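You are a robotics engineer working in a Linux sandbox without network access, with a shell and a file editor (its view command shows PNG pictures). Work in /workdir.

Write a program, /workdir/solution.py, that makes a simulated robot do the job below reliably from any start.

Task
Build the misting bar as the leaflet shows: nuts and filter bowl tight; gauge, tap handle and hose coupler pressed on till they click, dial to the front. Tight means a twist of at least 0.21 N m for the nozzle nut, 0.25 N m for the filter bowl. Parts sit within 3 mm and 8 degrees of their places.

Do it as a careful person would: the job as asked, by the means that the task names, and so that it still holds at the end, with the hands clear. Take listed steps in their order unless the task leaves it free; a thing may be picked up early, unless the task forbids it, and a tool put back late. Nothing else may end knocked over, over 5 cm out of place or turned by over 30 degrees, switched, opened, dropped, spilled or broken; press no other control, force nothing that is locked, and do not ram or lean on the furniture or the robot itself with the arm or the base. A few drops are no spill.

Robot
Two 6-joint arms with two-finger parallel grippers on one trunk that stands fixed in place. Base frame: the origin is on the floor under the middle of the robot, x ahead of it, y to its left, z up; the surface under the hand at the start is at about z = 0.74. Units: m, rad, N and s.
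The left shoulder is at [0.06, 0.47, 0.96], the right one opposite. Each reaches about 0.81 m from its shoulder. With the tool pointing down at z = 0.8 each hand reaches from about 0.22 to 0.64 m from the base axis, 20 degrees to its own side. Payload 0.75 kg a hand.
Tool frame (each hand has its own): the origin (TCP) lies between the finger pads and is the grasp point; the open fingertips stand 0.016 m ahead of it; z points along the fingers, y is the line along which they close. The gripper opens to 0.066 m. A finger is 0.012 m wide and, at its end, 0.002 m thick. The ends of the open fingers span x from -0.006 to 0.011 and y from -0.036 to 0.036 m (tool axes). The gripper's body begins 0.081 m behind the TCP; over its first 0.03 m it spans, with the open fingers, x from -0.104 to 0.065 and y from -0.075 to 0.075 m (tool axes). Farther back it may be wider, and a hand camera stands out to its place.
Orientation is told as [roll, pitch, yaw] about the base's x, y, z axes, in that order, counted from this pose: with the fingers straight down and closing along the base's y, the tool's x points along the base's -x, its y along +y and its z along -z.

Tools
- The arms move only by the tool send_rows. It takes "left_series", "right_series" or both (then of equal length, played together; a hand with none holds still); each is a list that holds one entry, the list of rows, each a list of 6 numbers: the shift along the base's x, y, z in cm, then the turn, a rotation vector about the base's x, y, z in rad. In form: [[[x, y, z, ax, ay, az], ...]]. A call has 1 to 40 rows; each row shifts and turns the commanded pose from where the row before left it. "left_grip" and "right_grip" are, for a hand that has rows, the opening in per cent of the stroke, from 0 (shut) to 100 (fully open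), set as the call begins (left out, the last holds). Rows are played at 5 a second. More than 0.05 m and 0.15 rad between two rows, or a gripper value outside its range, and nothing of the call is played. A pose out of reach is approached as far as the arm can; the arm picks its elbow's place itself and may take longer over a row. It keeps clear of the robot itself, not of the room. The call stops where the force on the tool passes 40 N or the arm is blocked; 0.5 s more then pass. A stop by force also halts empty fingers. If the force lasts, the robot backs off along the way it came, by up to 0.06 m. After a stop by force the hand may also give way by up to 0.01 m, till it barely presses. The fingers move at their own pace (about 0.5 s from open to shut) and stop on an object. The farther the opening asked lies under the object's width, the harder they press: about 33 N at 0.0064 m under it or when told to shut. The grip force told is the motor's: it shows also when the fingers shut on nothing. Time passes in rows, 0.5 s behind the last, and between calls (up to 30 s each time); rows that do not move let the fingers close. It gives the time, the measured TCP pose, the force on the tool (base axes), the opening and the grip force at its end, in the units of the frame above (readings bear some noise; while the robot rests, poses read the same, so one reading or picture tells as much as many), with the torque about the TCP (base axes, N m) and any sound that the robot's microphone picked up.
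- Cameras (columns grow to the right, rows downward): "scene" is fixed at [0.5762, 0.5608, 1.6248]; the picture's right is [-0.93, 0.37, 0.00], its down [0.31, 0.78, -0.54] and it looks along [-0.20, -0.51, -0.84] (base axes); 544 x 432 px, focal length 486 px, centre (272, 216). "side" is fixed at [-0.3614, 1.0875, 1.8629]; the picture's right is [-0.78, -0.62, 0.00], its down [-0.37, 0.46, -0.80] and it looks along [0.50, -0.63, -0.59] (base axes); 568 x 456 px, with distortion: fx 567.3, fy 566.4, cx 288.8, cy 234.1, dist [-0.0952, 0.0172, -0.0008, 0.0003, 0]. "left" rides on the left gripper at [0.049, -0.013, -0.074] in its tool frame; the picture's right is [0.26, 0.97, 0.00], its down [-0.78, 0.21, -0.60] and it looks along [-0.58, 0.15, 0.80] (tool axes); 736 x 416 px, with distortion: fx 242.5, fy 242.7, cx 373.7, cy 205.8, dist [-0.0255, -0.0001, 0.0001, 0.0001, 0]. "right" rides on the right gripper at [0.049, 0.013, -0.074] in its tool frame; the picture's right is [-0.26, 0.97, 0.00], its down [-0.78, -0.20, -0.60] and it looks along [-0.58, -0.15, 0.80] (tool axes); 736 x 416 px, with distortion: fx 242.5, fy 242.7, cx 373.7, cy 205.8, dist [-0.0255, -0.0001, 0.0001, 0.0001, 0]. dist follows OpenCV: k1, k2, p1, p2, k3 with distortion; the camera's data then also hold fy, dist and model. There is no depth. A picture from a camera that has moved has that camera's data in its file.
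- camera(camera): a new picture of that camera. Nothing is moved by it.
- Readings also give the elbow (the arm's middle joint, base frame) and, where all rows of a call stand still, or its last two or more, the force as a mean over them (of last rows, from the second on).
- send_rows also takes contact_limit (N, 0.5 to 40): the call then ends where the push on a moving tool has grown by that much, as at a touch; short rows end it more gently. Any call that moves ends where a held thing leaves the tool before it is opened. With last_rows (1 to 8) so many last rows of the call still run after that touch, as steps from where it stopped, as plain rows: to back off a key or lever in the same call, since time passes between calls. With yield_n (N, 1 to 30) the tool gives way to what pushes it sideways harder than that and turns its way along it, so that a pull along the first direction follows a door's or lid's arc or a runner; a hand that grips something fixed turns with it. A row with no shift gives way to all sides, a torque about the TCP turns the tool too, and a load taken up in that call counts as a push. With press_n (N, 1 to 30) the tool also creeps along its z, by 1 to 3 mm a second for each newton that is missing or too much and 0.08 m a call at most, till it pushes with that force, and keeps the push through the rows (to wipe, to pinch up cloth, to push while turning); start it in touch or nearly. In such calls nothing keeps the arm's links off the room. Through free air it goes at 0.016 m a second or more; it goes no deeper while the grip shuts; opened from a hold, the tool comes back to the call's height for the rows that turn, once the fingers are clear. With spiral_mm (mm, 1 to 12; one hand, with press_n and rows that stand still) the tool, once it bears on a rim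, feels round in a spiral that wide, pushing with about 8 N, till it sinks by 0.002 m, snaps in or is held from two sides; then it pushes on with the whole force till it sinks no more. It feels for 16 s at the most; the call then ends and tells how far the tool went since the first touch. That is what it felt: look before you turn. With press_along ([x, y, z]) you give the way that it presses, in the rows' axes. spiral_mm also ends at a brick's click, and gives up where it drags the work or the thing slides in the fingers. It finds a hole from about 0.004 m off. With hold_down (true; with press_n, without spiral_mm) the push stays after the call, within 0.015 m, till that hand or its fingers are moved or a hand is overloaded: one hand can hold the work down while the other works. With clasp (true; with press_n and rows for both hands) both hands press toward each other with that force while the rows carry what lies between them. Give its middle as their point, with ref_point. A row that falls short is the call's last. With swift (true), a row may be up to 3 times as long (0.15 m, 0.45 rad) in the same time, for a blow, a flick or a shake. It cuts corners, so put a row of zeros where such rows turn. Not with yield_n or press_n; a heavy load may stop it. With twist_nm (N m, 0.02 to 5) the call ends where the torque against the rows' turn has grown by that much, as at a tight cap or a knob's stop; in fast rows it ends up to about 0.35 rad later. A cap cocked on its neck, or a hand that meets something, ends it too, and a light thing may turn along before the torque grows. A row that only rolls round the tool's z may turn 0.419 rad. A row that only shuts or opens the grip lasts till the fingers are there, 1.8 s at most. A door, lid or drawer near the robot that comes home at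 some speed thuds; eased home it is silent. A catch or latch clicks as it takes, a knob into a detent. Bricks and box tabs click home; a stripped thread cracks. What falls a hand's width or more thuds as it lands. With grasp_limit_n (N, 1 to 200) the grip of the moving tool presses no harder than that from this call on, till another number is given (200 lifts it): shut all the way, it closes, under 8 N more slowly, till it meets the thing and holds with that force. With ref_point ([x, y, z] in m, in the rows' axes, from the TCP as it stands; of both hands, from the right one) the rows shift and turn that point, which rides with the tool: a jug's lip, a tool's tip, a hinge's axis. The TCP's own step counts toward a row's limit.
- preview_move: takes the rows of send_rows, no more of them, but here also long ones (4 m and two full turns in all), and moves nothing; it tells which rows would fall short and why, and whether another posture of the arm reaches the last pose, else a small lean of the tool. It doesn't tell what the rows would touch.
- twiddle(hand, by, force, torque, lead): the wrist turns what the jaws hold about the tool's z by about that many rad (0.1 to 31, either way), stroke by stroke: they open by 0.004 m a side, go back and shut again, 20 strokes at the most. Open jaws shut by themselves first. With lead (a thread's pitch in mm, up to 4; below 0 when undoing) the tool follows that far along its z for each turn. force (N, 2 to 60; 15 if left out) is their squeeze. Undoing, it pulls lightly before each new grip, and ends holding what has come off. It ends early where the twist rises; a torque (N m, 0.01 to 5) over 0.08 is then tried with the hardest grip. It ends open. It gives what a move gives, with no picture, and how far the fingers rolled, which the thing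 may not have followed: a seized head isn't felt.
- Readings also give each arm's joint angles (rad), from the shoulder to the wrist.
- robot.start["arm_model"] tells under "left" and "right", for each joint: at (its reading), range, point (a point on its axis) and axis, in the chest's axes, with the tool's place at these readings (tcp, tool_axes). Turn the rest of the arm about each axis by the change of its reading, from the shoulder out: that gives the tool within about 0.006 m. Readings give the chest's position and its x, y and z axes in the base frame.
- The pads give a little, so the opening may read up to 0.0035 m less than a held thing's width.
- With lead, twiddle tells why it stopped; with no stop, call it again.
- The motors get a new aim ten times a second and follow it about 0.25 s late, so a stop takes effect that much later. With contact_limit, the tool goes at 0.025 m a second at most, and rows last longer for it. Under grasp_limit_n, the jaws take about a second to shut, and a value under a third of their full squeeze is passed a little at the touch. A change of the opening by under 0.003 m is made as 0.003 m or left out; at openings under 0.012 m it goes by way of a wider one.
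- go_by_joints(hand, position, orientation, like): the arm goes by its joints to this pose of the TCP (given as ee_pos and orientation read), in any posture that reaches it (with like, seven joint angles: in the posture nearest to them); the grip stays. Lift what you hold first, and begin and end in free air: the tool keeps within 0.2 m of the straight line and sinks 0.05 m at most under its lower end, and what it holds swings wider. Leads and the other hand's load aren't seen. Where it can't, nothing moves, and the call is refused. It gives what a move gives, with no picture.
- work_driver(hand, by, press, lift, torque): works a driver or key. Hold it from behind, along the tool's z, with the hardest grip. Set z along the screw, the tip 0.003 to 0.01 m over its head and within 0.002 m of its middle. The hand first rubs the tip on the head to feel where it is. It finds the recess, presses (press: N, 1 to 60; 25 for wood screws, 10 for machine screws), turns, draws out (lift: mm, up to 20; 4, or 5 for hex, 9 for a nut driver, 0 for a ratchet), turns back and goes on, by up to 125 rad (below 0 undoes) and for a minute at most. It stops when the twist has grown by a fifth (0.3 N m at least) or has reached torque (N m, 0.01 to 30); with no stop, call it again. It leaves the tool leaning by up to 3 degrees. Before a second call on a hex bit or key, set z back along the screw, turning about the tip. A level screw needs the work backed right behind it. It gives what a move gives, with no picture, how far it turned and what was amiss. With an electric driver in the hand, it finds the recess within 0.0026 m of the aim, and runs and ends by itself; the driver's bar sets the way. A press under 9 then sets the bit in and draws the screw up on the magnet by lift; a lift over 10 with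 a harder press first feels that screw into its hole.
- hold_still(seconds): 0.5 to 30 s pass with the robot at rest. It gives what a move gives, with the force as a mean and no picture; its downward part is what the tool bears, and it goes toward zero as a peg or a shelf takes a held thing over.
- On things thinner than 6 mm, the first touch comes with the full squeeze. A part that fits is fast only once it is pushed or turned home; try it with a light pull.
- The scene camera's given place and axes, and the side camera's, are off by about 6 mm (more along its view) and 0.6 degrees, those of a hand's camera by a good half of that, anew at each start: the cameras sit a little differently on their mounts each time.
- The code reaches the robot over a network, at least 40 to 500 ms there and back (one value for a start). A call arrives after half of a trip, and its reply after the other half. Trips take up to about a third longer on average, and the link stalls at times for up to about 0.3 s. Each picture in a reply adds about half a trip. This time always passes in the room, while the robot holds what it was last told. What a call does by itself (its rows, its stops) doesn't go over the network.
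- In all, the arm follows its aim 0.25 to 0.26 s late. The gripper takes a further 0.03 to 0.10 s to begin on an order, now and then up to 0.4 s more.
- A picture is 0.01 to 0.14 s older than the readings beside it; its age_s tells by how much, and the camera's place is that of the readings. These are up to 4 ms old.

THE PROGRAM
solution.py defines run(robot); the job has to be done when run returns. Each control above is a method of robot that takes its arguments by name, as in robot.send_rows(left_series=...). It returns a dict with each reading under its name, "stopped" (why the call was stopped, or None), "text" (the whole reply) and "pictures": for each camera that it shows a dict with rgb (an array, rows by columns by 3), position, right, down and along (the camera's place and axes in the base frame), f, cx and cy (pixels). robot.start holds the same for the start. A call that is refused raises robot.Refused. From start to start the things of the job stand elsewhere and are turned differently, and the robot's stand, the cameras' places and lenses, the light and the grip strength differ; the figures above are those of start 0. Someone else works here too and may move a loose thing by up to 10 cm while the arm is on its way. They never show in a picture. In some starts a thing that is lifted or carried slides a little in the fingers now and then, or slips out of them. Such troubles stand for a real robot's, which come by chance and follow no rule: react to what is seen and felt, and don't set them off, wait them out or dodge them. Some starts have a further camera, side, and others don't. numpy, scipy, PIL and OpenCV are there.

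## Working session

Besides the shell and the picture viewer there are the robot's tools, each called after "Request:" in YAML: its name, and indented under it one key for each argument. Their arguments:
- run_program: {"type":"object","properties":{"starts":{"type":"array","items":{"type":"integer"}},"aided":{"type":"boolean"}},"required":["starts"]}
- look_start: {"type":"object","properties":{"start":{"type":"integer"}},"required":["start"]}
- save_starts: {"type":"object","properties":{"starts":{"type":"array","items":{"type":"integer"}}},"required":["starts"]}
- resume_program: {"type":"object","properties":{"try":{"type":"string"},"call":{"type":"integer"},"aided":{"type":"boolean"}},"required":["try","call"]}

Start 0 reads:
clock: 0.0
left_ee_pos: [0.3685, 0.1951, 1.0113]
left_orientation: [0.01, 0.014, -0.004]
left_contact_force: [0.5, -0.1, -0.4]
left_ft_torque: [0.01, -0.01, -0.04]
left_grip_width: 0.066
left_grip_force: 0.0
left_joint angles: [0.728, 0.201, 0.0, 1.473, 0.002, 1.484, 0.723]
left_elbow: [0.1479, 0.3909, 1.2419]
right_ee_pos: [0.3298, -0.1248, 1.0001]
right_orientation: [-0.012, 0.01, 0.004]
right_contact_force: [0.3, 0.0, 0.3]
right_ft_torque: [-0.05, 0.02, -0.02]
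right_grip_width: 0.066
right_grip_force: 0.0
right_joint angles: [0.908, 0.29, 0.0, 1.382, 0.0, 1.485, 0.902]
right_elbow: [0.1481, -0.357, 1.2299]
chest position: [0.0, 0.0001, 0.96]
chest axes: [[1.0, 0.0, 0.0], [0.0, 1.0, 0.0], [0.0, 0.0, 1.0]]
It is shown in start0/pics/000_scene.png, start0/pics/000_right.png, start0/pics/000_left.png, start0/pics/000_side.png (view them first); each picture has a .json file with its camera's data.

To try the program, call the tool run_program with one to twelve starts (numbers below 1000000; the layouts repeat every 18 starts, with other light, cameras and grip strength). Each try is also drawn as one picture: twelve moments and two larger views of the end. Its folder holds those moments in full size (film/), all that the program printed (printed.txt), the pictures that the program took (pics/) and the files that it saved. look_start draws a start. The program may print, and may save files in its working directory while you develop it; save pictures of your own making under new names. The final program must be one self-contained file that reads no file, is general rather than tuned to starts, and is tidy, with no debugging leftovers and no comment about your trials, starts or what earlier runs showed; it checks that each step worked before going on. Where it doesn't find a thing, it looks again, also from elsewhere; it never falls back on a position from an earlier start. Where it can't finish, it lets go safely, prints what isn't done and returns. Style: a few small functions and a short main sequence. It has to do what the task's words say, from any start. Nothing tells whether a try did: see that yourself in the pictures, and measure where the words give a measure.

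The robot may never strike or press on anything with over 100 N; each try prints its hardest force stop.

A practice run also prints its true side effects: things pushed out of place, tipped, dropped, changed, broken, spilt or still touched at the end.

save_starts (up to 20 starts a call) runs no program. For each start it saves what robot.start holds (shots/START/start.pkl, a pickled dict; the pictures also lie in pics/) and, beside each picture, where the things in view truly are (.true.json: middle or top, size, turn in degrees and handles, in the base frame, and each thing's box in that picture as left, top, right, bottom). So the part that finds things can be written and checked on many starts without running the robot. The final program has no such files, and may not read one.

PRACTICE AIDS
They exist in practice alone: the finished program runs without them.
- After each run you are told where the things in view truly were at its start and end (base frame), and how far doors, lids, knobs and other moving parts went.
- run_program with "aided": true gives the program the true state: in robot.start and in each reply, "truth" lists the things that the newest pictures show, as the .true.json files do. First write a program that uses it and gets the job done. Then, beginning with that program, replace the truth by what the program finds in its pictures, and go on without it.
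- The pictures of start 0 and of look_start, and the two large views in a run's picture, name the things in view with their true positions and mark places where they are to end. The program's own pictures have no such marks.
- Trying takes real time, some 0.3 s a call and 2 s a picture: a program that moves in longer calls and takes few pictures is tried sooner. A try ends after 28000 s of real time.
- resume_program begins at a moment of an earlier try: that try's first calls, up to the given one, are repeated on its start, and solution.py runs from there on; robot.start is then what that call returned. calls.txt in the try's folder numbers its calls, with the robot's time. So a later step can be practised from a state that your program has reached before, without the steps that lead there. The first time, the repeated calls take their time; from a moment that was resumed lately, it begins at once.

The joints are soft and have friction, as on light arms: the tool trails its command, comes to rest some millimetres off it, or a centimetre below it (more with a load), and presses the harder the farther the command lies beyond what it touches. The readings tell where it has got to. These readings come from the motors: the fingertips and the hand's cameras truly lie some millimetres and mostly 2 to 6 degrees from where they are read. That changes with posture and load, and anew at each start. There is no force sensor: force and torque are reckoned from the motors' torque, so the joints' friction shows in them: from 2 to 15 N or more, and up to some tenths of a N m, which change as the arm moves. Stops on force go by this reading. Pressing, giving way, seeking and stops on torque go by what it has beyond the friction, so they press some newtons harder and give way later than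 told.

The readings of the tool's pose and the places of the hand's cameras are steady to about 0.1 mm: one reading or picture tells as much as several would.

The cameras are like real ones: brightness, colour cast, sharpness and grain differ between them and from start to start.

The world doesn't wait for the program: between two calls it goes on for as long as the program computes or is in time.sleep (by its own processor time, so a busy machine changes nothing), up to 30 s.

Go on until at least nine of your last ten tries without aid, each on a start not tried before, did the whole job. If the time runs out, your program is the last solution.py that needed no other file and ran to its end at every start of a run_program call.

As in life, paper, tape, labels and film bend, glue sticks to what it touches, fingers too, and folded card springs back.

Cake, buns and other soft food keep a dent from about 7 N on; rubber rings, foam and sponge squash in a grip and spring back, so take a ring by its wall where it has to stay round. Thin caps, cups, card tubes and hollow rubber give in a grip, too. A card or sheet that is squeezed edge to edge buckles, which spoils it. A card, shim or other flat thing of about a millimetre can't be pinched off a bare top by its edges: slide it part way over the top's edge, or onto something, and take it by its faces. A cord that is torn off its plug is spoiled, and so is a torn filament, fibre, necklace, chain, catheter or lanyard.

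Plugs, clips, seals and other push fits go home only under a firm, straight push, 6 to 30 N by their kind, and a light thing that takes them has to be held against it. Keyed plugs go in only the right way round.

```bash
cd /workdir; ls -laR . | head -50; nproc; free -g; python3 -c "import cv2, scipy, numpy; print(cv2.__version__, scipy.__version__, numpy.__version__)"; for f in start0/pics/*.json; do echo $f; cat $f; echo; done
```

```text
.:
total 16
drwxr-xr-x  4 agent agent 4096 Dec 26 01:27 .
drwxr-xr-x 22 root  root  4096 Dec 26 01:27 ..
drwxr-xr-x  2 agent agent 4096 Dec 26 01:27 pics
drwxr-xr-x  3 agent agent 4096 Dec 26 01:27 start0

./pics:
total 8
drwxr-xr-x 2 agent agent 4096 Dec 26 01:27 .
drwxr-xr-x 4 agent agent 4096 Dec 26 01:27 ..

./start0:
total 12
drwxr-xr-x 3 agent agent 4096 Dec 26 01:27 .
drwxr-xr-x 4 agent agent 4096 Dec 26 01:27 ..
drwxr-xr-x 2 agent agent 4096 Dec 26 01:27 pics

./start0/pics:
total 1520
drwxr-xr-x 2 agent agent   4096 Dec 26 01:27 .
drwxr-xr-x 3 agent agent   4096 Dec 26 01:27 ..
-rw-r--r-- 1 agent agent    276 Jan  1  1970 000_left.json
-rw-r--r-- 1 agent agent 394420 Jan  1  1970 000_left.png
-rw-r--r-- 1 agent agent    279 Jan  1  1970 000_right.json
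-rw-r--r-- 1 agent agent 383321 Jan  1  1970 000_right.png
-rw-r--r-- 1 agent agent    198 Jan  1  1970 000_scene.json
-rw-r--r-- 1 agent agent 371625 Jan  1  1970 000_scene.png
-rw-r--r-- 1 agent agent    279 Jan  1  1970 000_side.json
-rw-r--r-- 1 agent agent 374041 Jan  1  1970 000_side.png
2
               total        used        free      shared  buff/cache   available
Mem:               3           0           3           0           0           3
Swap:              0           0           0
4.12.0 1.16.1 2.3.5
start0/pics/000_left.json
{"position": [0.321, 0.1816, 1.0854], "right": [-0.2531, 0.9674, 0.0129], "down": [0.7836, 0.1972, 0.5892], "along": [0.5674, 0.1593, -0.8079], "f": 242.5, "cx": 373.7, "cy": 205.8, "fy": 242.7, "dist": [-0.0255, -0.0001, 0.0001, 0.0001, 0], "model": "radial", "age_s": 0.048}
start0/pics/000_right.json
{"position": [0.2809, -0.1112, 1.0745], "right": [0.2515, 0.9678, -0.0151], "down": [0.7819, -0.194, 0.5923], "along": [0.5704, -0.1607, -0.8056], "f": 242.5, "cx": 373.7, "cy": 205.8, "fy": 242.7, "dist": [-0.0255, -0.0001, 0.0001, 0.0001, 0], "model": "radial", "age_s": 0.034}
start0/pics/000_scene.json
{"position": [0.5762, 0.5608, 1.6248], "right": [-0.9306, 0.3661, 0.0], "down": [0.3074, 0.7815, -0.5429], "along": [-0.1987, -0.5052, -0.8398], "f": 485.6, "cx": 272.0, "cy": 216.0, "age_s": 0.081}
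start0/pics/000_side.json
{"position": [-0.3614, 1.0875, 1.8629], "right": [-0.7808, -0.6248, 0.0], "down": [-0.3708, 0.4634, -0.8049], "along": [0.5029, -0.6284, -0.5935], "f": 567.3, "cx": 288.8, "cy": 234.1, "fy": 566.4, "dist": [-0.0952, 0.0172, -0.0008, 0.0003, 0], "model": "radial", "age_s": 0.085}
```

View /workdir/start0/pics/000_scene.png

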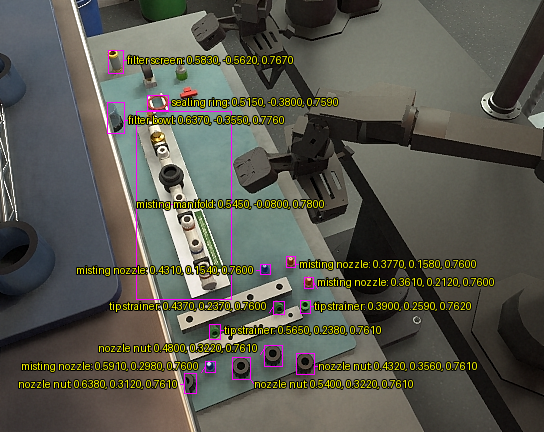

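View /workdir/start0/pics/000_right.png

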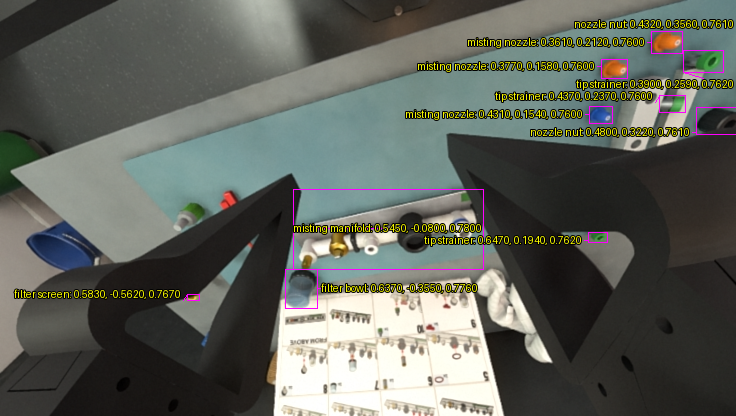

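View /workdir/start0/pics/000_left.png

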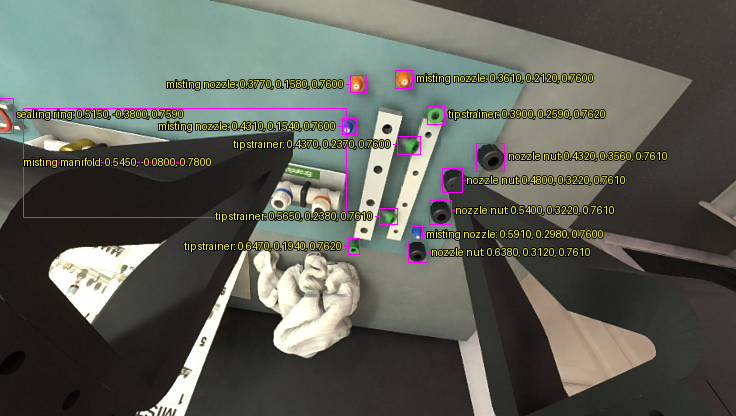

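View /workdir/start0/pics/000_side.png

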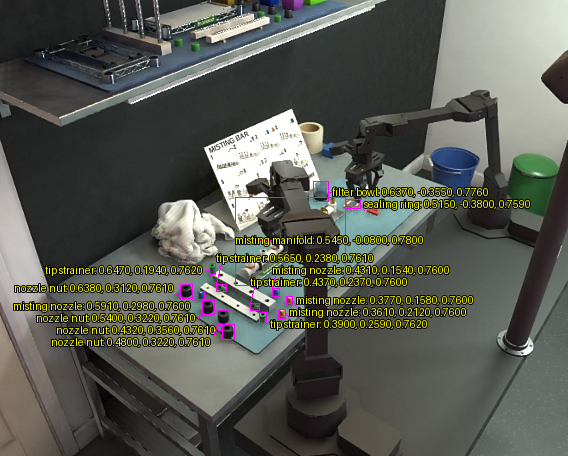

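Request:
save_starts:
  starts: [0,1,2,3,4,5,6,7,8,9,10,11,12,13,14,15,16,17]

```text
shots/0: start.pkl, pics/000_scene.true.json, pics/000_right.true.json, pics/000_left.true.json, pics/000_side.true.json
shots/1: start.pkl, pics/000_scene.true.json, pics/000_right.true.json, pics/000_left.true.json, pics/000_side.true.json
shots/2: start.pkl, pics/000_scene.true.json, pics/000_right.true.json, pics/000_left.true.json, pics/000_side.true.json
shots/3: start.pkl, pics/000_scene.true.json, pics/000_right.true.json, pics/000_left.true.json, pics/000_side.true.json
shots/4: start.pkl, pics/000_scene.true.json, pics/000_right.true.json, pics/000_left.true.json, pics/000_side.true.json
shots/5: start.pkl, pics/000_scene.true.json, pics/000_right.true.json, pics/000_left.true.json, pics/000_side.true.json
shots/6: start.pkl, pics/000_scene.true.json, pics/000_right.true.json, pics/000_left.true.json, pics/000_side.true.json
shots/7: start.pkl, pics/000_scene.true.json, pics/000_right.true.json, pics/000_left.true.json, pics/000_side.true.json
shots/8: start.pkl, pics/000_scene.true.json, pics/000_right.true.json, pics/000_left.true.json, pics/000_side.true.json
shots/9: start.pkl, pics/000_scene.true.json, pics/000_right.true.json, pics/000_left.true.json, pics/000_side.true.json
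shots/10: start.pkl, pics/000_scene.true.json, pics/000_right.true.json, pics/000_left.true.json, pics/000_side.true.json
shots/11: start.pkl, pics/000_scene.true.json, pics/000_right.true.json, pics/000_left.true.json, pics/000_side.true.json
shots/12: start.pkl, pics/000_scene.true.json, pics/000_right.true.json, pics/000_left.true.json, pics/000_side.true.json
shots/13: start.pkl, pics/000_scene.true.json, pics/000_right.true.json, pics/000_left.true.json, pics/000_side.true.json
shots/14: start.pkl, pics/000_scene.true.json, pics/000_right.true.json, pics/000_left.true.json, pics/000_side.true.json
shots/15: start.pkl, pics/000_scene.true.json, pics/000_right.true.json, pics/000_left.true.json, pics/000_side.true.json
shots/16: start.pkl, pics/000_scene.true.json, pics/000_right.true.json, pics/000_left.true.json, pics/000_side.true.json
shots/17: start.pkl, pics/000_scene.true.json, pics/000_right.true.json, pics/000_left.true.json, pics/000_side.true.json
```

```bash
cd /workdir; ls -la shots/0 shots/0/pics; for f in shots/0/pics/*.true.json; do echo $f; cat $f; echo; done; python3 -c "
import pickle
s=pickle.load(open('shots/0/start.pkl','rb'))
for k,v in s.items():
    if k=='pictures':
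        for c,p in v.items(): print(c,{a:(b if a!='rgb' else b.shape) for a,b in p.items()})
    else: print(k,':',v)
"
```

```text
shots/0:
total 3260
drwxr-xr-x  3 agent agent    4096 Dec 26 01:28 .
drwxr-xr-x 20 agent agent    4096 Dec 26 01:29 ..
drwxr-xr-x  2 agent agent    4096 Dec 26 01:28 pics
-rw-r--r--  1 agent agent 3324484 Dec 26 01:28 start.pkl

shots/0/pics:
total 1488
drwxr-xr-x 2 agent agent   4096 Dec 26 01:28 .
drwxr-xr-x 3 agent agent   4096 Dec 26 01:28 ..
-rw-r--r-- 1 agent agent    276 Jan  1  1970 000_left.json
-rw-r--r-- 1 agent agent 384442 Jan  1  1970 000_left.png
-rw-r--r-- 1 agent agent   2734 Jan  1  1970 000_left.true.json
-rw-r--r-- 1 agent agent    279 Jan  1  1970 000_right.json
-rw-r--r-- 1 agent agent 375222 Jan  1  1970 000_right.png
-rw-r--r-- 1 agent agent   2645 Jan  1  1970 000_right.true.json
-rw-r--r-- 1 agent agent    198 Jan  1  1970 000_scene.json
-rw-r--r-- 1 agent agent 357459 Jan  1  1970 000_scene.png
-rw-r--r-- 1 agent agent   2767 Jan  1  1970 000_scene.true.json
-rw-r--r-- 1 agent agent    279 Jan  1  1970 000_side.json
-rw-r--r-- 1 agent agent 359842 Jan  1  1970 000_side.png
-rw-r--r-- 1 agent agent   2770 Jan  1  1970 000_side.true.json
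shots/0/pics/000_left.true.json
{"time_s": 0.0, "things": [{"name": "misting manifold", "centre": [0.545, -0.08, 0.78], "size": [0.48, 0.08, 0.064], "yaw": -90.0, "tilt": 0, "foot_top_z": [0.748, 0.812], "box": [23, 108, 346, 217]}, {"name": "tip strainer", "centre": [0.39, 0.259, 0.762], "size": [0.019, 0.019, 0.028], "yaw": 159.0, "tilt": 0, "foot_top_z": [0.748, 0.776], "box": [427, 106, 444, 124]}, {"name": "misting nozzle", "centre": [0.377, 0.158, 0.76], "size": [0.019, 0.019, 0.025], "yaw": -176.0, "tilt": 0, "foot_top_z": [0.748, 0.773], "box": [350, 75, 366, 92]}, {"name": "tip strainer", "centre": [0.437, 0.237, 0.76], "size": [0.019, 0.019, 0.028], "yaw": 154.0, "tilt": 50, "foot_top_z": [0.741, 0.779], "box": [397, 136, 420, 154]}, {"name": "misting nozzle", "centre": [0.431, 0.154, 0.76], "size": [0.019, 0.019, 0.025], "yaw": -37.0, "tilt": 0, "foot_top_z": [0.748, 0.773], "box": [342, 118, 356, 134]}, {"name": "tip strainer", "centre": [0.565, 0.238, 0.761], "size": [0.019, 0.019, 0.028], "yaw": 68.0, "tilt": 49, "foot_top_z": [0.743, 0.778], "box": [379, 208, 397, 224]}, {"name": "misting nozzle", "centre": [0.361, 0.212, 0.76], "size": [0.019, 0.019, 0.025], "yaw": -118.0, "tilt": 0, "foot_top_z": [0.748, 0.773], "box": [395, 70, 412, 88]}, {"name": "tip strainer", "centre": [0.647, 0.194, 0.762], "size": [0.019, 0.019, 0.028], "yaw": 134.0, "tilt": 0, "foot_top_z": [0.748, 0.776], "box": [348, 238, 359, 254]}, {"name": "misting nozzle", "centre": [0.591, 0.298, 0.76], "size": [0.019, 0.019, 0.025], "yaw": 14.0, "tilt": 0, "foot_top_z": [0.748, 0.773], "box": [411, 226, 422, 239]}, {"name": "sealing ring", "centre": [0.515, -0.38, 0.759], "size": [0.053, 0.053, 0.004], "yaw": -90.0, "tilt": 0, "foot_top_z": [0.757, 0.761], "box": [-12, 98, 13, 133]}, {"name":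 "filter screen", "centre": [0.583, -0.562, 0.767], "size": [0.026, 0.026, 0.054], "yaw": 117.0, "tilt": 0, "foot_top_z": [0.74, 0.794]}, {"name": "nozzle nut", "centre": [0.432, 0.356, 0.761], "size": [0.03, 0.03, 0.026], "yaw": -164.0, "tilt": 0, "foot_top_z": [0.748, 0.774], "box": [476, 143, 504, 171]}, {"name": "nozzle nut", "centre": [0.48, 0.322, 0.761], "size": [0.03, 0.03, 0.026], "yaw": -90.0, "tilt": 0, "foot_top_z": [0.748, 0.774], "box": [442, 168, 462, 192]}, {"name": "nozzle nut", "centre": [0.54, 0.322, 0.761], "size": [0.03, 0.03, 0.026], "yaw": -90.0, "tilt": 0, "foot_top_z": [0.748, 0.774], "box": [429, 200, 451, 224]}, {"name": "nozzle nut", "centre": [0.638, 0.312, 0.761], "size": [0.03, 0.03, 0.026], "yaw": 12.0, "tilt": 0, "foot_top_z": [0.748, 0.774], "box": [408, 241, 427, 262]}, {"name": "filter bowl", "centre": [0.637, -0.355, 0.776], "size": [0.052, 0.052, 0.057], "yaw": 174.0, "tilt": 0, "foot_top_z": [0.748, 0.805]}]}
shots/0/pics/000_right.true.json
{"time_s": 0.0, "things": [{"name": "misting manifold", "centre": [0.545, -0.08, 0.78], "size": [0.48, 0.08, 0.064], "yaw": -90.0, "tilt": 0, "foot_top_z": [0.748, 0.812], "box": [293, 189, 483, 269]}, {"name": "tip strainer", "centre": [0.39, 0.259, 0.762], "size": [0.019, 0.019, 0.028], "yaw": 159.0, "tilt": 0, "foot_top_z": [0.748, 0.776], "box": [683, 50, 723, 72]}, {"name": "misting nozzle", "centre": [0.377, 0.158, 0.76], "size": [0.019, 0.019, 0.025], "yaw": -176.0, "tilt": 0, "foot_top_z": [0.748, 0.773], "box": [601, 59, 627, 78]}, {"name": "tip strainer", "centre": [0.437, 0.237, 0.76], "size": [0.019, 0.019, 0.028], "yaw": 154.0, "tilt": 50, "foot_top_z": [0.741, 0.779], "box": [659, 95, 685, 112]}, {"name": "misting nozzle", "centre": [0.431, 0.154, 0.76], "size": [0.019, 0.019, 0.025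], "yaw": -37.0, "tilt": 0, "foot_top_z": [0.748, 0.773], "box": [589, 106, 612, 123]}, {"name": "tip strainer", "centre": [0.565, 0.238, 0.761], "size": [0.019, 0.019, 0.028], "yaw": 68.0, "tilt": 49, "foot_top_z": [0.743, 0.778]}, {"name": "misting nozzle", "centre": [0.361, 0.212, 0.76], "size": [0.019, 0.019, 0.025], "yaw": -118.0, "tilt": 0, "foot_top_z": [0.748, 0.773], "box": [651, 31, 682, 53]}, {"name": "tip strainer", "centre": [0.647, 0.194, 0.762], "size": [0.019, 0.019, 0.028], "yaw": 134.0, "tilt": 0, "foot_top_z": [0.748, 0.776], "box": [588, 232, 607, 242]}, {"name": "misting nozzle", "centre": [0.591, 0.298, 0.76], "size": [0.019, 0.019, 0.025], "yaw": 14.0, "tilt": 0, "foot_top_z": [0.748, 0.773]}, {"name": "sealing ring", "centre": [0.515, -0.38, 0.759], "size": [0.053, 0.053, 0.004], "yaw": -90.0, "tilt": 0, "foot_top_z": [0.757, 0.761]}, {"name": "filter screen", "centre": [0.583, -0.562, 0.767], "size": [0.026, 0.026, 0.054], "yaw": 117.0, "tilt": 0, "foot_top_z": [0.74, 0.794], "box": [187, 294, 199, 300]}, {"name": "nozzle nut", "centre": [0.432, 0.356, 0.761], "size": [0.03, 0.03, 0.026], "yaw": -164.0, "tilt": 0, "foot_top_z": [0.748, 0.774], "box": [737, 64, 758, 93]}, {"name": "nozzle nut", "centre": [0.48, 0.322, 0.761], "size": [0.03, 0.03, 0.026], "yaw": -90.0, "tilt": 0, "foot_top_z": [0.748, 0.774], "box": [696, 107, 742, 134]}, {"name": "nozzle nut", "centre": [0.54, 0.322, 0.761], "size": [0.03, 0.03, 0.026], "yaw": -90.0, "tilt": 0, "foot_top_z": [0.748, 0.774]}, {"name": "nozzle nut", "centre": [0.638, 0.312, 0.761], "size": [0.03, 0.03, 0.026], "yaw": 12.0, "tilt": 0, "foot_top_z": [0.748, 0.774]}, {"name": "filter bowl", "centre": [0.637, -0.355, 0.776], "size": [0.052, 0.052, 0.057], "yaw": 174.0, "tilt": 0, "foot_top_z": [0.748, 0.805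], "box": [285, 269, 317, 308]}]}
shots/0/pics/000_scene.true.json
{"time_s": 0.0, "things": [{"name": "misting manifold", "centre": [0.545, -0.08, 0.78], "size": [0.48, 0.08, 0.064], "yaw": -90.0, "tilt": 0, "foot_top_z": [0.748, 0.812], "box": [136, 111, 231, 299]}, {"name": "tip strainer", "centre": [0.39, 0.259, 0.762], "size": [0.019, 0.019, 0.028], "yaw": 159.0, "tilt": 0, "foot_top_z": [0.748, 0.776], "box": [300, 300, 310, 313]}, {"name": "misting nozzle", "centre": [0.377, 0.158, 0.76], "size": [0.019, 0.019, 0.025], "yaw": -176.0, "tilt": 0, "foot_top_z": [0.748, 0.773], "box": [286, 256, 295, 267]}, {"name": "tip strainer", "centre": [0.437, 0.237, 0.76], "size": [0.019, 0.019, 0.028], "yaw": 154.0, "tilt": 50, "foot_top_z": [0.741, 0.779], "box": [273, 301, 284, 314]}, {"name": "misting nozzle", "centre": [0.431, 0.154, 0.76], "size": [0.019, 0.019, 0.025], "yaw": -37.0, "tilt": 0, "foot_top_z": [0.748, 0.773], "box": [260, 264, 270, 274]}, {"name": "tip strainer", "centre": [0.565, 0.238, 0.761], "size": [0.019, 0.019, 0.028], "yaw": 68.0, "tilt": 49, "foot_top_z": [0.743, 0.778], "box": [209, 324, 220, 339]}, {"name": "misting nozzle", "centre": [0.361, 0.212, 0.76], "size": [0.019, 0.019, 0.025], "yaw": -118.0, "tilt": 0, "foot_top_z": [0.748, 0.773], "box": [304, 277, 313, 288]}, {"name": "tip strainer", "centre": [0.647, 0.194, 0.762], "size": [0.019, 0.019, 0.028], "yaw": 134.0, "tilt": 0, "foot_top_z": [0.748, 0.776]}, {"name": "misting nozzle", "centre": [0.591, 0.298, 0.76], "size": [0.019, 0.019, 0.025], "yaw": 14.0, "tilt": 0, "foot_top_z": [0.748, 0.773], "box": [205, 361, 215, 372]}, {"name": "sealing ring", "centre": [0.515, -0.38, 0.759], "size": [0.053, 0.053, 0.004], "yaw": -90.0, "tilt": 0, "foot_top_z": [0.757, 0.761], "box": [147, 95, 168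, 110]}, {"name": "filter screen", "centre": [0.583, -0.562, 0.767], "size": [0.026, 0.026, 0.054], "yaw": 117.0, "tilt": 0, "foot_top_z": [0.74, 0.794], "box": [108, 50, 123, 73]}, {"name": "nozzle nut", "centre": [0.432, 0.356, 0.761], "size": [0.03, 0.03, 0.026], "yaw": -164.0, "tilt": 0, "foot_top_z": [0.748, 0.774], "box": [296, 353, 314, 374]}, {"name": "nozzle nut", "centre": [0.48, 0.322, 0.761], "size": [0.03, 0.03, 0.026], "yaw": -90.0, "tilt": 0, "foot_top_z": [0.748, 0.774], "box": [264, 345, 282, 366]}, {"name": "nozzle nut", "centre": [0.54, 0.322, 0.761], "size": [0.03, 0.03, 0.026], "yaw": -90.0, "tilt": 0, "foot_top_z": [0.748, 0.774], "box": [232, 357, 250, 379]}, {"name": "nozzle nut", "centre": [0.638, 0.312, 0.761], "size": [0.03, 0.03, 0.026], "yaw": 12.0, "tilt": 0, "foot_top_z": [0.748, 0.774], "box": [184, 373, 196, 393]}, {"name": "filter bowl", "centre": [0.637, -0.355, 0.776], "size": [0.052, 0.052, 0.057], "yaw": 174.0, "tilt": 0, "foot_top_z": [0.748, 0.805], "box": [107, 102, 124, 133]}]}
shots/0/pics/000_side.true.json
{"time_s": 0.0, "things": [{"name": "misting manifold", "centre": [0.545, -0.08, 0.78], "size": [0.48, 0.08, 0.064], "yaw": -90.0, "tilt": 0, "foot_top_z": [0.748, 0.812], "box": [235, 197, 345, 285]}, {"name": "tip strainer", "centre": [0.39, 0.259, 0.762], "size": [0.019, 0.019, 0.028], "yaw": 159.0, "tilt": 0, "foot_top_z": [0.748, 0.776], "box": [259, 312, 266, 323]}, {"name": "misting nozzle", "centre": [0.377, 0.158, 0.76], "size": [0.019, 0.019, 0.025], "yaw": -176.0, "tilt": 0, "foot_top_z": [0.748, 0.773], "box": [286, 296, 292, 305]}, {"name": "tip strainer", "centre": [0.437, 0.237, 0.76], "size": [0.019, 0.019, 0.028], "yaw": 154.0, "tilt": 50, "foot_top_z": [0.741, 0.779], "box": [250, 303, 259, 310]}, {"name":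 "misting nozzle", "centre": [0.431, 0.154, 0.76], "size": [0.019, 0.019, 0.025], "yaw": -37.0, "tilt": 0, "foot_top_z": [0.748, 0.773], "box": [272, 288, 279, 296]}, {"name": "tip strainer", "centre": [0.565, 0.238, 0.761], "size": [0.019, 0.019, 0.028], "yaw": 68.0, "tilt": 49, "foot_top_z": [0.743, 0.778], "box": [216, 284, 226, 291]}, {"name": "misting nozzle", "centre": [0.361, 0.212, 0.76], "size": [0.019, 0.019, 0.025], "yaw": -118.0, "tilt": 0, "foot_top_z": [0.748, 0.773], "box": [278, 309, 285, 318]}, {"name": "tip strainer", "centre": [0.647, 0.194, 0.762], "size": [0.019, 0.019, 0.028], "yaw": 134.0, "tilt": 0, "foot_top_z": [0.748, 0.776], "box": [209, 263, 215, 274]}, {"name": "misting nozzle", "centre": [0.591, 0.298, 0.76], "size": [0.019, 0.019, 0.025], "yaw": 14.0, "tilt": 0, "foot_top_z": [0.748, 0.773], "box": [197, 291, 204, 299]}, {"name": "sealing ring", "centre": [0.515, -0.38, 0.759], "size": [0.053, 0.053, 0.004], "yaw": -90.0, "tilt": 0, "foot_top_z": [0.757, 0.761], "box": [345, 199, 360, 208]}, {"name": "filter screen", "centre": [0.583, -0.562, 0.767], "size": [0.026, 0.026, 0.054], "yaw": 117.0, "tilt": 0, "foot_top_z": [0.74, 0.794]}, {"name": "nozzle nut", "centre": [0.432, 0.356, 0.761], "size": [0.03, 0.03, 0.026], "yaw": -164.0, "tilt": 0, "foot_top_z": [0.748, 0.774], "box": [222, 324, 234, 339]}, {"name": "nozzle nut", "centre": [0.48, 0.322, 0.761], "size": [0.03, 0.03, 0.026], "yaw": -90.0, "tilt": 0, "foot_top_z": [0.748, 0.774], "box": [217, 310, 229, 324]}, {"name": "nozzle nut", "centre": [0.54, 0.322, 0.761], "size": [0.03, 0.03, 0.026], "yaw": -90.0, "tilt": 0, "foot_top_z": [0.748, 0.774], "box": [202, 300, 214, 314]}, {"name": "nozzle nut", "centre": [0.638, 0.312, 0.761], "size": [0.03, 0.03, 0.026], "yaw": 12.0, "tilt": 0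, "foot_top_z": [0.748, 0.774], "box": [180, 284, 192, 298]}, {"name": "filter bowl", "centre": [0.637, -0.355, 0.776], "size": [0.052, 0.052, 0.057], "yaw": 174.0, "tilt": 0, "foot_top_z": [0.748, 0.805], "box": [313, 181, 328, 201]}]}
stopped : None
text : clock: 0.0
left_ee_pos: [0.3685, 0.1951, 1.0113]
left_orientation: [0.01, 0.014, -0.004]
left_contact_force: [0.5, -0.1, -0.4]
left_ft_torque: [0.01, -0.01, -0.04]
left_grip_width: 0.066
left_grip_force: 0.0
left_joint angles: [0.728, 0.201, 0.0, 1.473, 0.002, 1.484, 0.723]
left_elbow: [0.1479, 0.3909, 1.2419]
right_ee_pos: [0.3298, -0.1248, 1.0001]
right_orientation: [-0.012, 0.01, 0.004]
right_contact_force: [0.3, 0.0, 0.3]
right_ft_torque: [-0.05, 0.02, -0.02]
right_grip_width: 0.066
right_grip_force: 0.0
right_joint angles: [0.908, 0.29, 0.0, 1.382, 0.0, 1.485, 0.902]
right_elbow: [0.1481, -0.357, 1.2299]
chest position: [0.0, 0.0001, 0.96]
chest axes: [[1.0, 0.0, 0.0], [0.0, 1.0, 0.0], [0.0, 0.0, 1.0]]
clock : 0.0
left_ee_pos : [0.3685, 0.1951, 1.0113]
left_orientation : [0.01, 0.014, -0.004]
left_contact_force : [0.5, -0.1, -0.4]
left_ft_torque : [0.01, -0.01, -0.04]
left_grip_width : 0.066
left_grip_force : 0.0
left_joint angles : [0.728, 0.201, 0.0, 1.473, 0.002, 1.484, 0.723]
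left_elbow : [0.1479, 0.3909, 1.2419]
right_ee_pos : [0.3298, -0.1248, 1.0001]
right_orientation : [-0.012, 0.01, 0.004]
right_contact_force : [0.3, 0.0, 0.3]
right_ft_torque : [-0.05, 0.02, -0.02]
right_grip_width : 0.066
right_grip_force : 0.0
right_joint angles : [0.908, 0.29, 0.0, 1.382, 0.0, 1.485, 0.902]
right_elbow : [0.1481, -0.357, 1.2299]
chest position : [0.0, 0.0001, 0.96]
chest axes : [[1.0, 0.0, 0.0], [0.0, 1.0, 0.0], [0.0, 0.0, 1.0]]
scene {'position': array([0.5762, 0.5608, 1.6248]), 'right': array([-0.9306,  0.3661,  0.    ]), 'down': array([ 0.3074,  0.7815, -0.5429]), 'along': array([-0.1987, -0.5052, -0.8398]), 'f': 485.6, 'cx': 272.0, 'cy': 216.0, 'age_s': 0.081, 'rgb': (432, 544, 3)}
right {'position': array([ 0.2809, -0.1112,  1.0745]), 'right': array([ 0.2515,  0.9678, -0.0151]), 'down': array([ 0.7819, -0.194 ,  0.5923]), 'along': array([ 0.5704, -0.1607, -0.8056]), 'f': 242.5, 'cx': 373.7, 'cy': 205.8, 'fy': 242.7, 'dist': array([-0.0255, -0.0001,  0.0001,  0.0001,  0.    ]), 'model': 'radial', 'age_s': 0.034, 'rgb': (416, 736, 3)}
left {'position': array([0.321 , 0.1816, 1.0854]), 'right': array([-0.2531,  0.9674,  0.0129]), 'down': array([0.7836, 0.1972, 0.5892]), 'along': array([ 0.5674,  0.1593, -0.8079]), 'f': 242.5, 'cx': 373.7, 'cy': 205.8, 'fy': 242.7, 'dist': array([-0.0255, -0.0001,  0.0001,  0.0001,  0.    ]), 'model': 'radial', 'age_s': 0.048, 'rgb': (416, 736, 3)}
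side {'position': array([-0.3614,  1.0875,  1.8629]), 'right': array([-0.7808, -0.6248,  0.    ]), 'down': array([-0.3708,  0.4634, -0.8049]), 'along': array([ 0.5029, -0.6284, -0.5935]), 'f': 567.3, 'cx': 288.8, 'cy': 234.1, 'fy': 566.4, 'dist': array([-0.0952,  0.0172, -0.0008,  0.0003,  0.    ]), 'model': 'radial', 'age_s': 0.085, 'rgb': (456, 568, 3)}
arm_model : {'left': {'at': [0.72728, 0.20089, 0.0, 1.47358, 0.00157, 1.48423, 0.72292], 'range': [[-3.05433, 3.05433], [-1.81514, 1.22173], [0.0, 0.0], [0.03491, 3.10669], [-3.05433, 3.05433], [-1.8326, 2.19911], [-3.05433, 3.05433]], 'point': [[0.06, 0.47, -0.048], [0.06, 0.47, 0.0], [0.06, 0.47, 0.0], [0.1483, 0.3914, 0.2821], [0.2969, 0.2592, 0.2614], [0.3712, 0.193, 0.251], [0.3698, 0.1941, 0.1463]], 'axis': [[0.0, 0.0, -1.0], [0.6648, 0.747, 0.0], [0.0, 0.0, 0.0], [0.6648, 0.747, 0.0], [-0.743, 0.6612, 0.1036], [0.6647, 0.7471, -0.0016], [0.0139, -0.0102, 0.9999]], 'slides': [False, False, False, False, False, False, False], 'tcp': [0.3685, 0.1951, 0.0513], 'tool_axes': [[-0.9999, 0.0033, 0.0131], [0.0034, 0.9999, 0.0101], [-0.0131, 0.0102, -0.9999]]}, 'right': {'at': [0.90757, 0.29042, 0.0, 1.38265, 0.00052, 1.48528, 0.90234], 'range': [[-3.05433, 3.05433], [-1.81514, 1.22173], [0.0, 0.0], [0.03491, 3.10669], [-3.05433, 3.05433], [-1.8326, 2.19911], [-3.05433, 3.05433]], 'point': [[0.06, -0.47, -0.0481], [0.06, -0.47, 0.0], [0.06, -0.47, 0.0], [0.148, -0.3573, 0.2704], [0.2705, -0.2005, 0.2499], [0.3317, -0.1221, 0.2397], [0.3306, -0.1235, 0.135]], 'axis': [[0.0, 0.0, 1.0], [-0.788, 0.6156, 0.0], [0.0, 0.0, 0.0], [-0.788, 0.6156, 0.0], [0.6124, 0.7839, -0.1022], [-0.788, 0.6157, 0.0005], [-0.0108, -0.013, -0.9999]], 'slides': [False, False, False, False, False, False, False], 'tcp': [0.3297, -0.1247, 0.04], 'tool_axes':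 [[-0.9999, -0.0043, 0.01], [-0.0044, 0.9999, -0.0129], [-0.01, -0.013, -0.9999]]}}
```

```bash
cd /workdir; mkdir -p tmp; cat > tools.py <<'E'
import cv2, numpy as np, json, pickle, glob, os
def load(p): return cv2.imread(p)
def up(im,s,interp=cv2.INTER_CUBIC): return cv2.resize(im,None,fx=s,fy=s,interpolation=interp)
def sheet(ims,cols,labels=None):
    h=max(i.shape[0] for i in ims); w=max(i.shape[1] for i in ims)
    rows=(len(ims)+cols-1)//cols
    out=np.zeros((rows*h,cols*w,3),np.uint8)
    for k,i in enumerate(ims):
        y,x=(k//cols)*h,(k%cols)*w
        out[y:y+i.shape[0],x:x+i.shape[1]]=i
        if labels is not None:
            cv2.putText(out,str(labels[k]),(x+4,y+16),cv2.FONT_HERSHEY_SIMPLEX,0.5,(0,0,0),3)
            cv2.putText(out,str(labels[k]),(x+4,y+16),cv2.FONT_HERSHEY_SIMPLEX,0.5,(0,255,255),1)
    return out
E
python3 -c "
from tools import *
ims=[load(f'shots/{i}/pics/000_scene.png') for i in range(18)]
cv2.imwrite('tmp/a.png',sheet(ims[:9],3,range(9)))
cv2.imwrite('tmp/b.png',sheet(ims[9:],3,range(9,18)))
"
```

```text
(no output)
```

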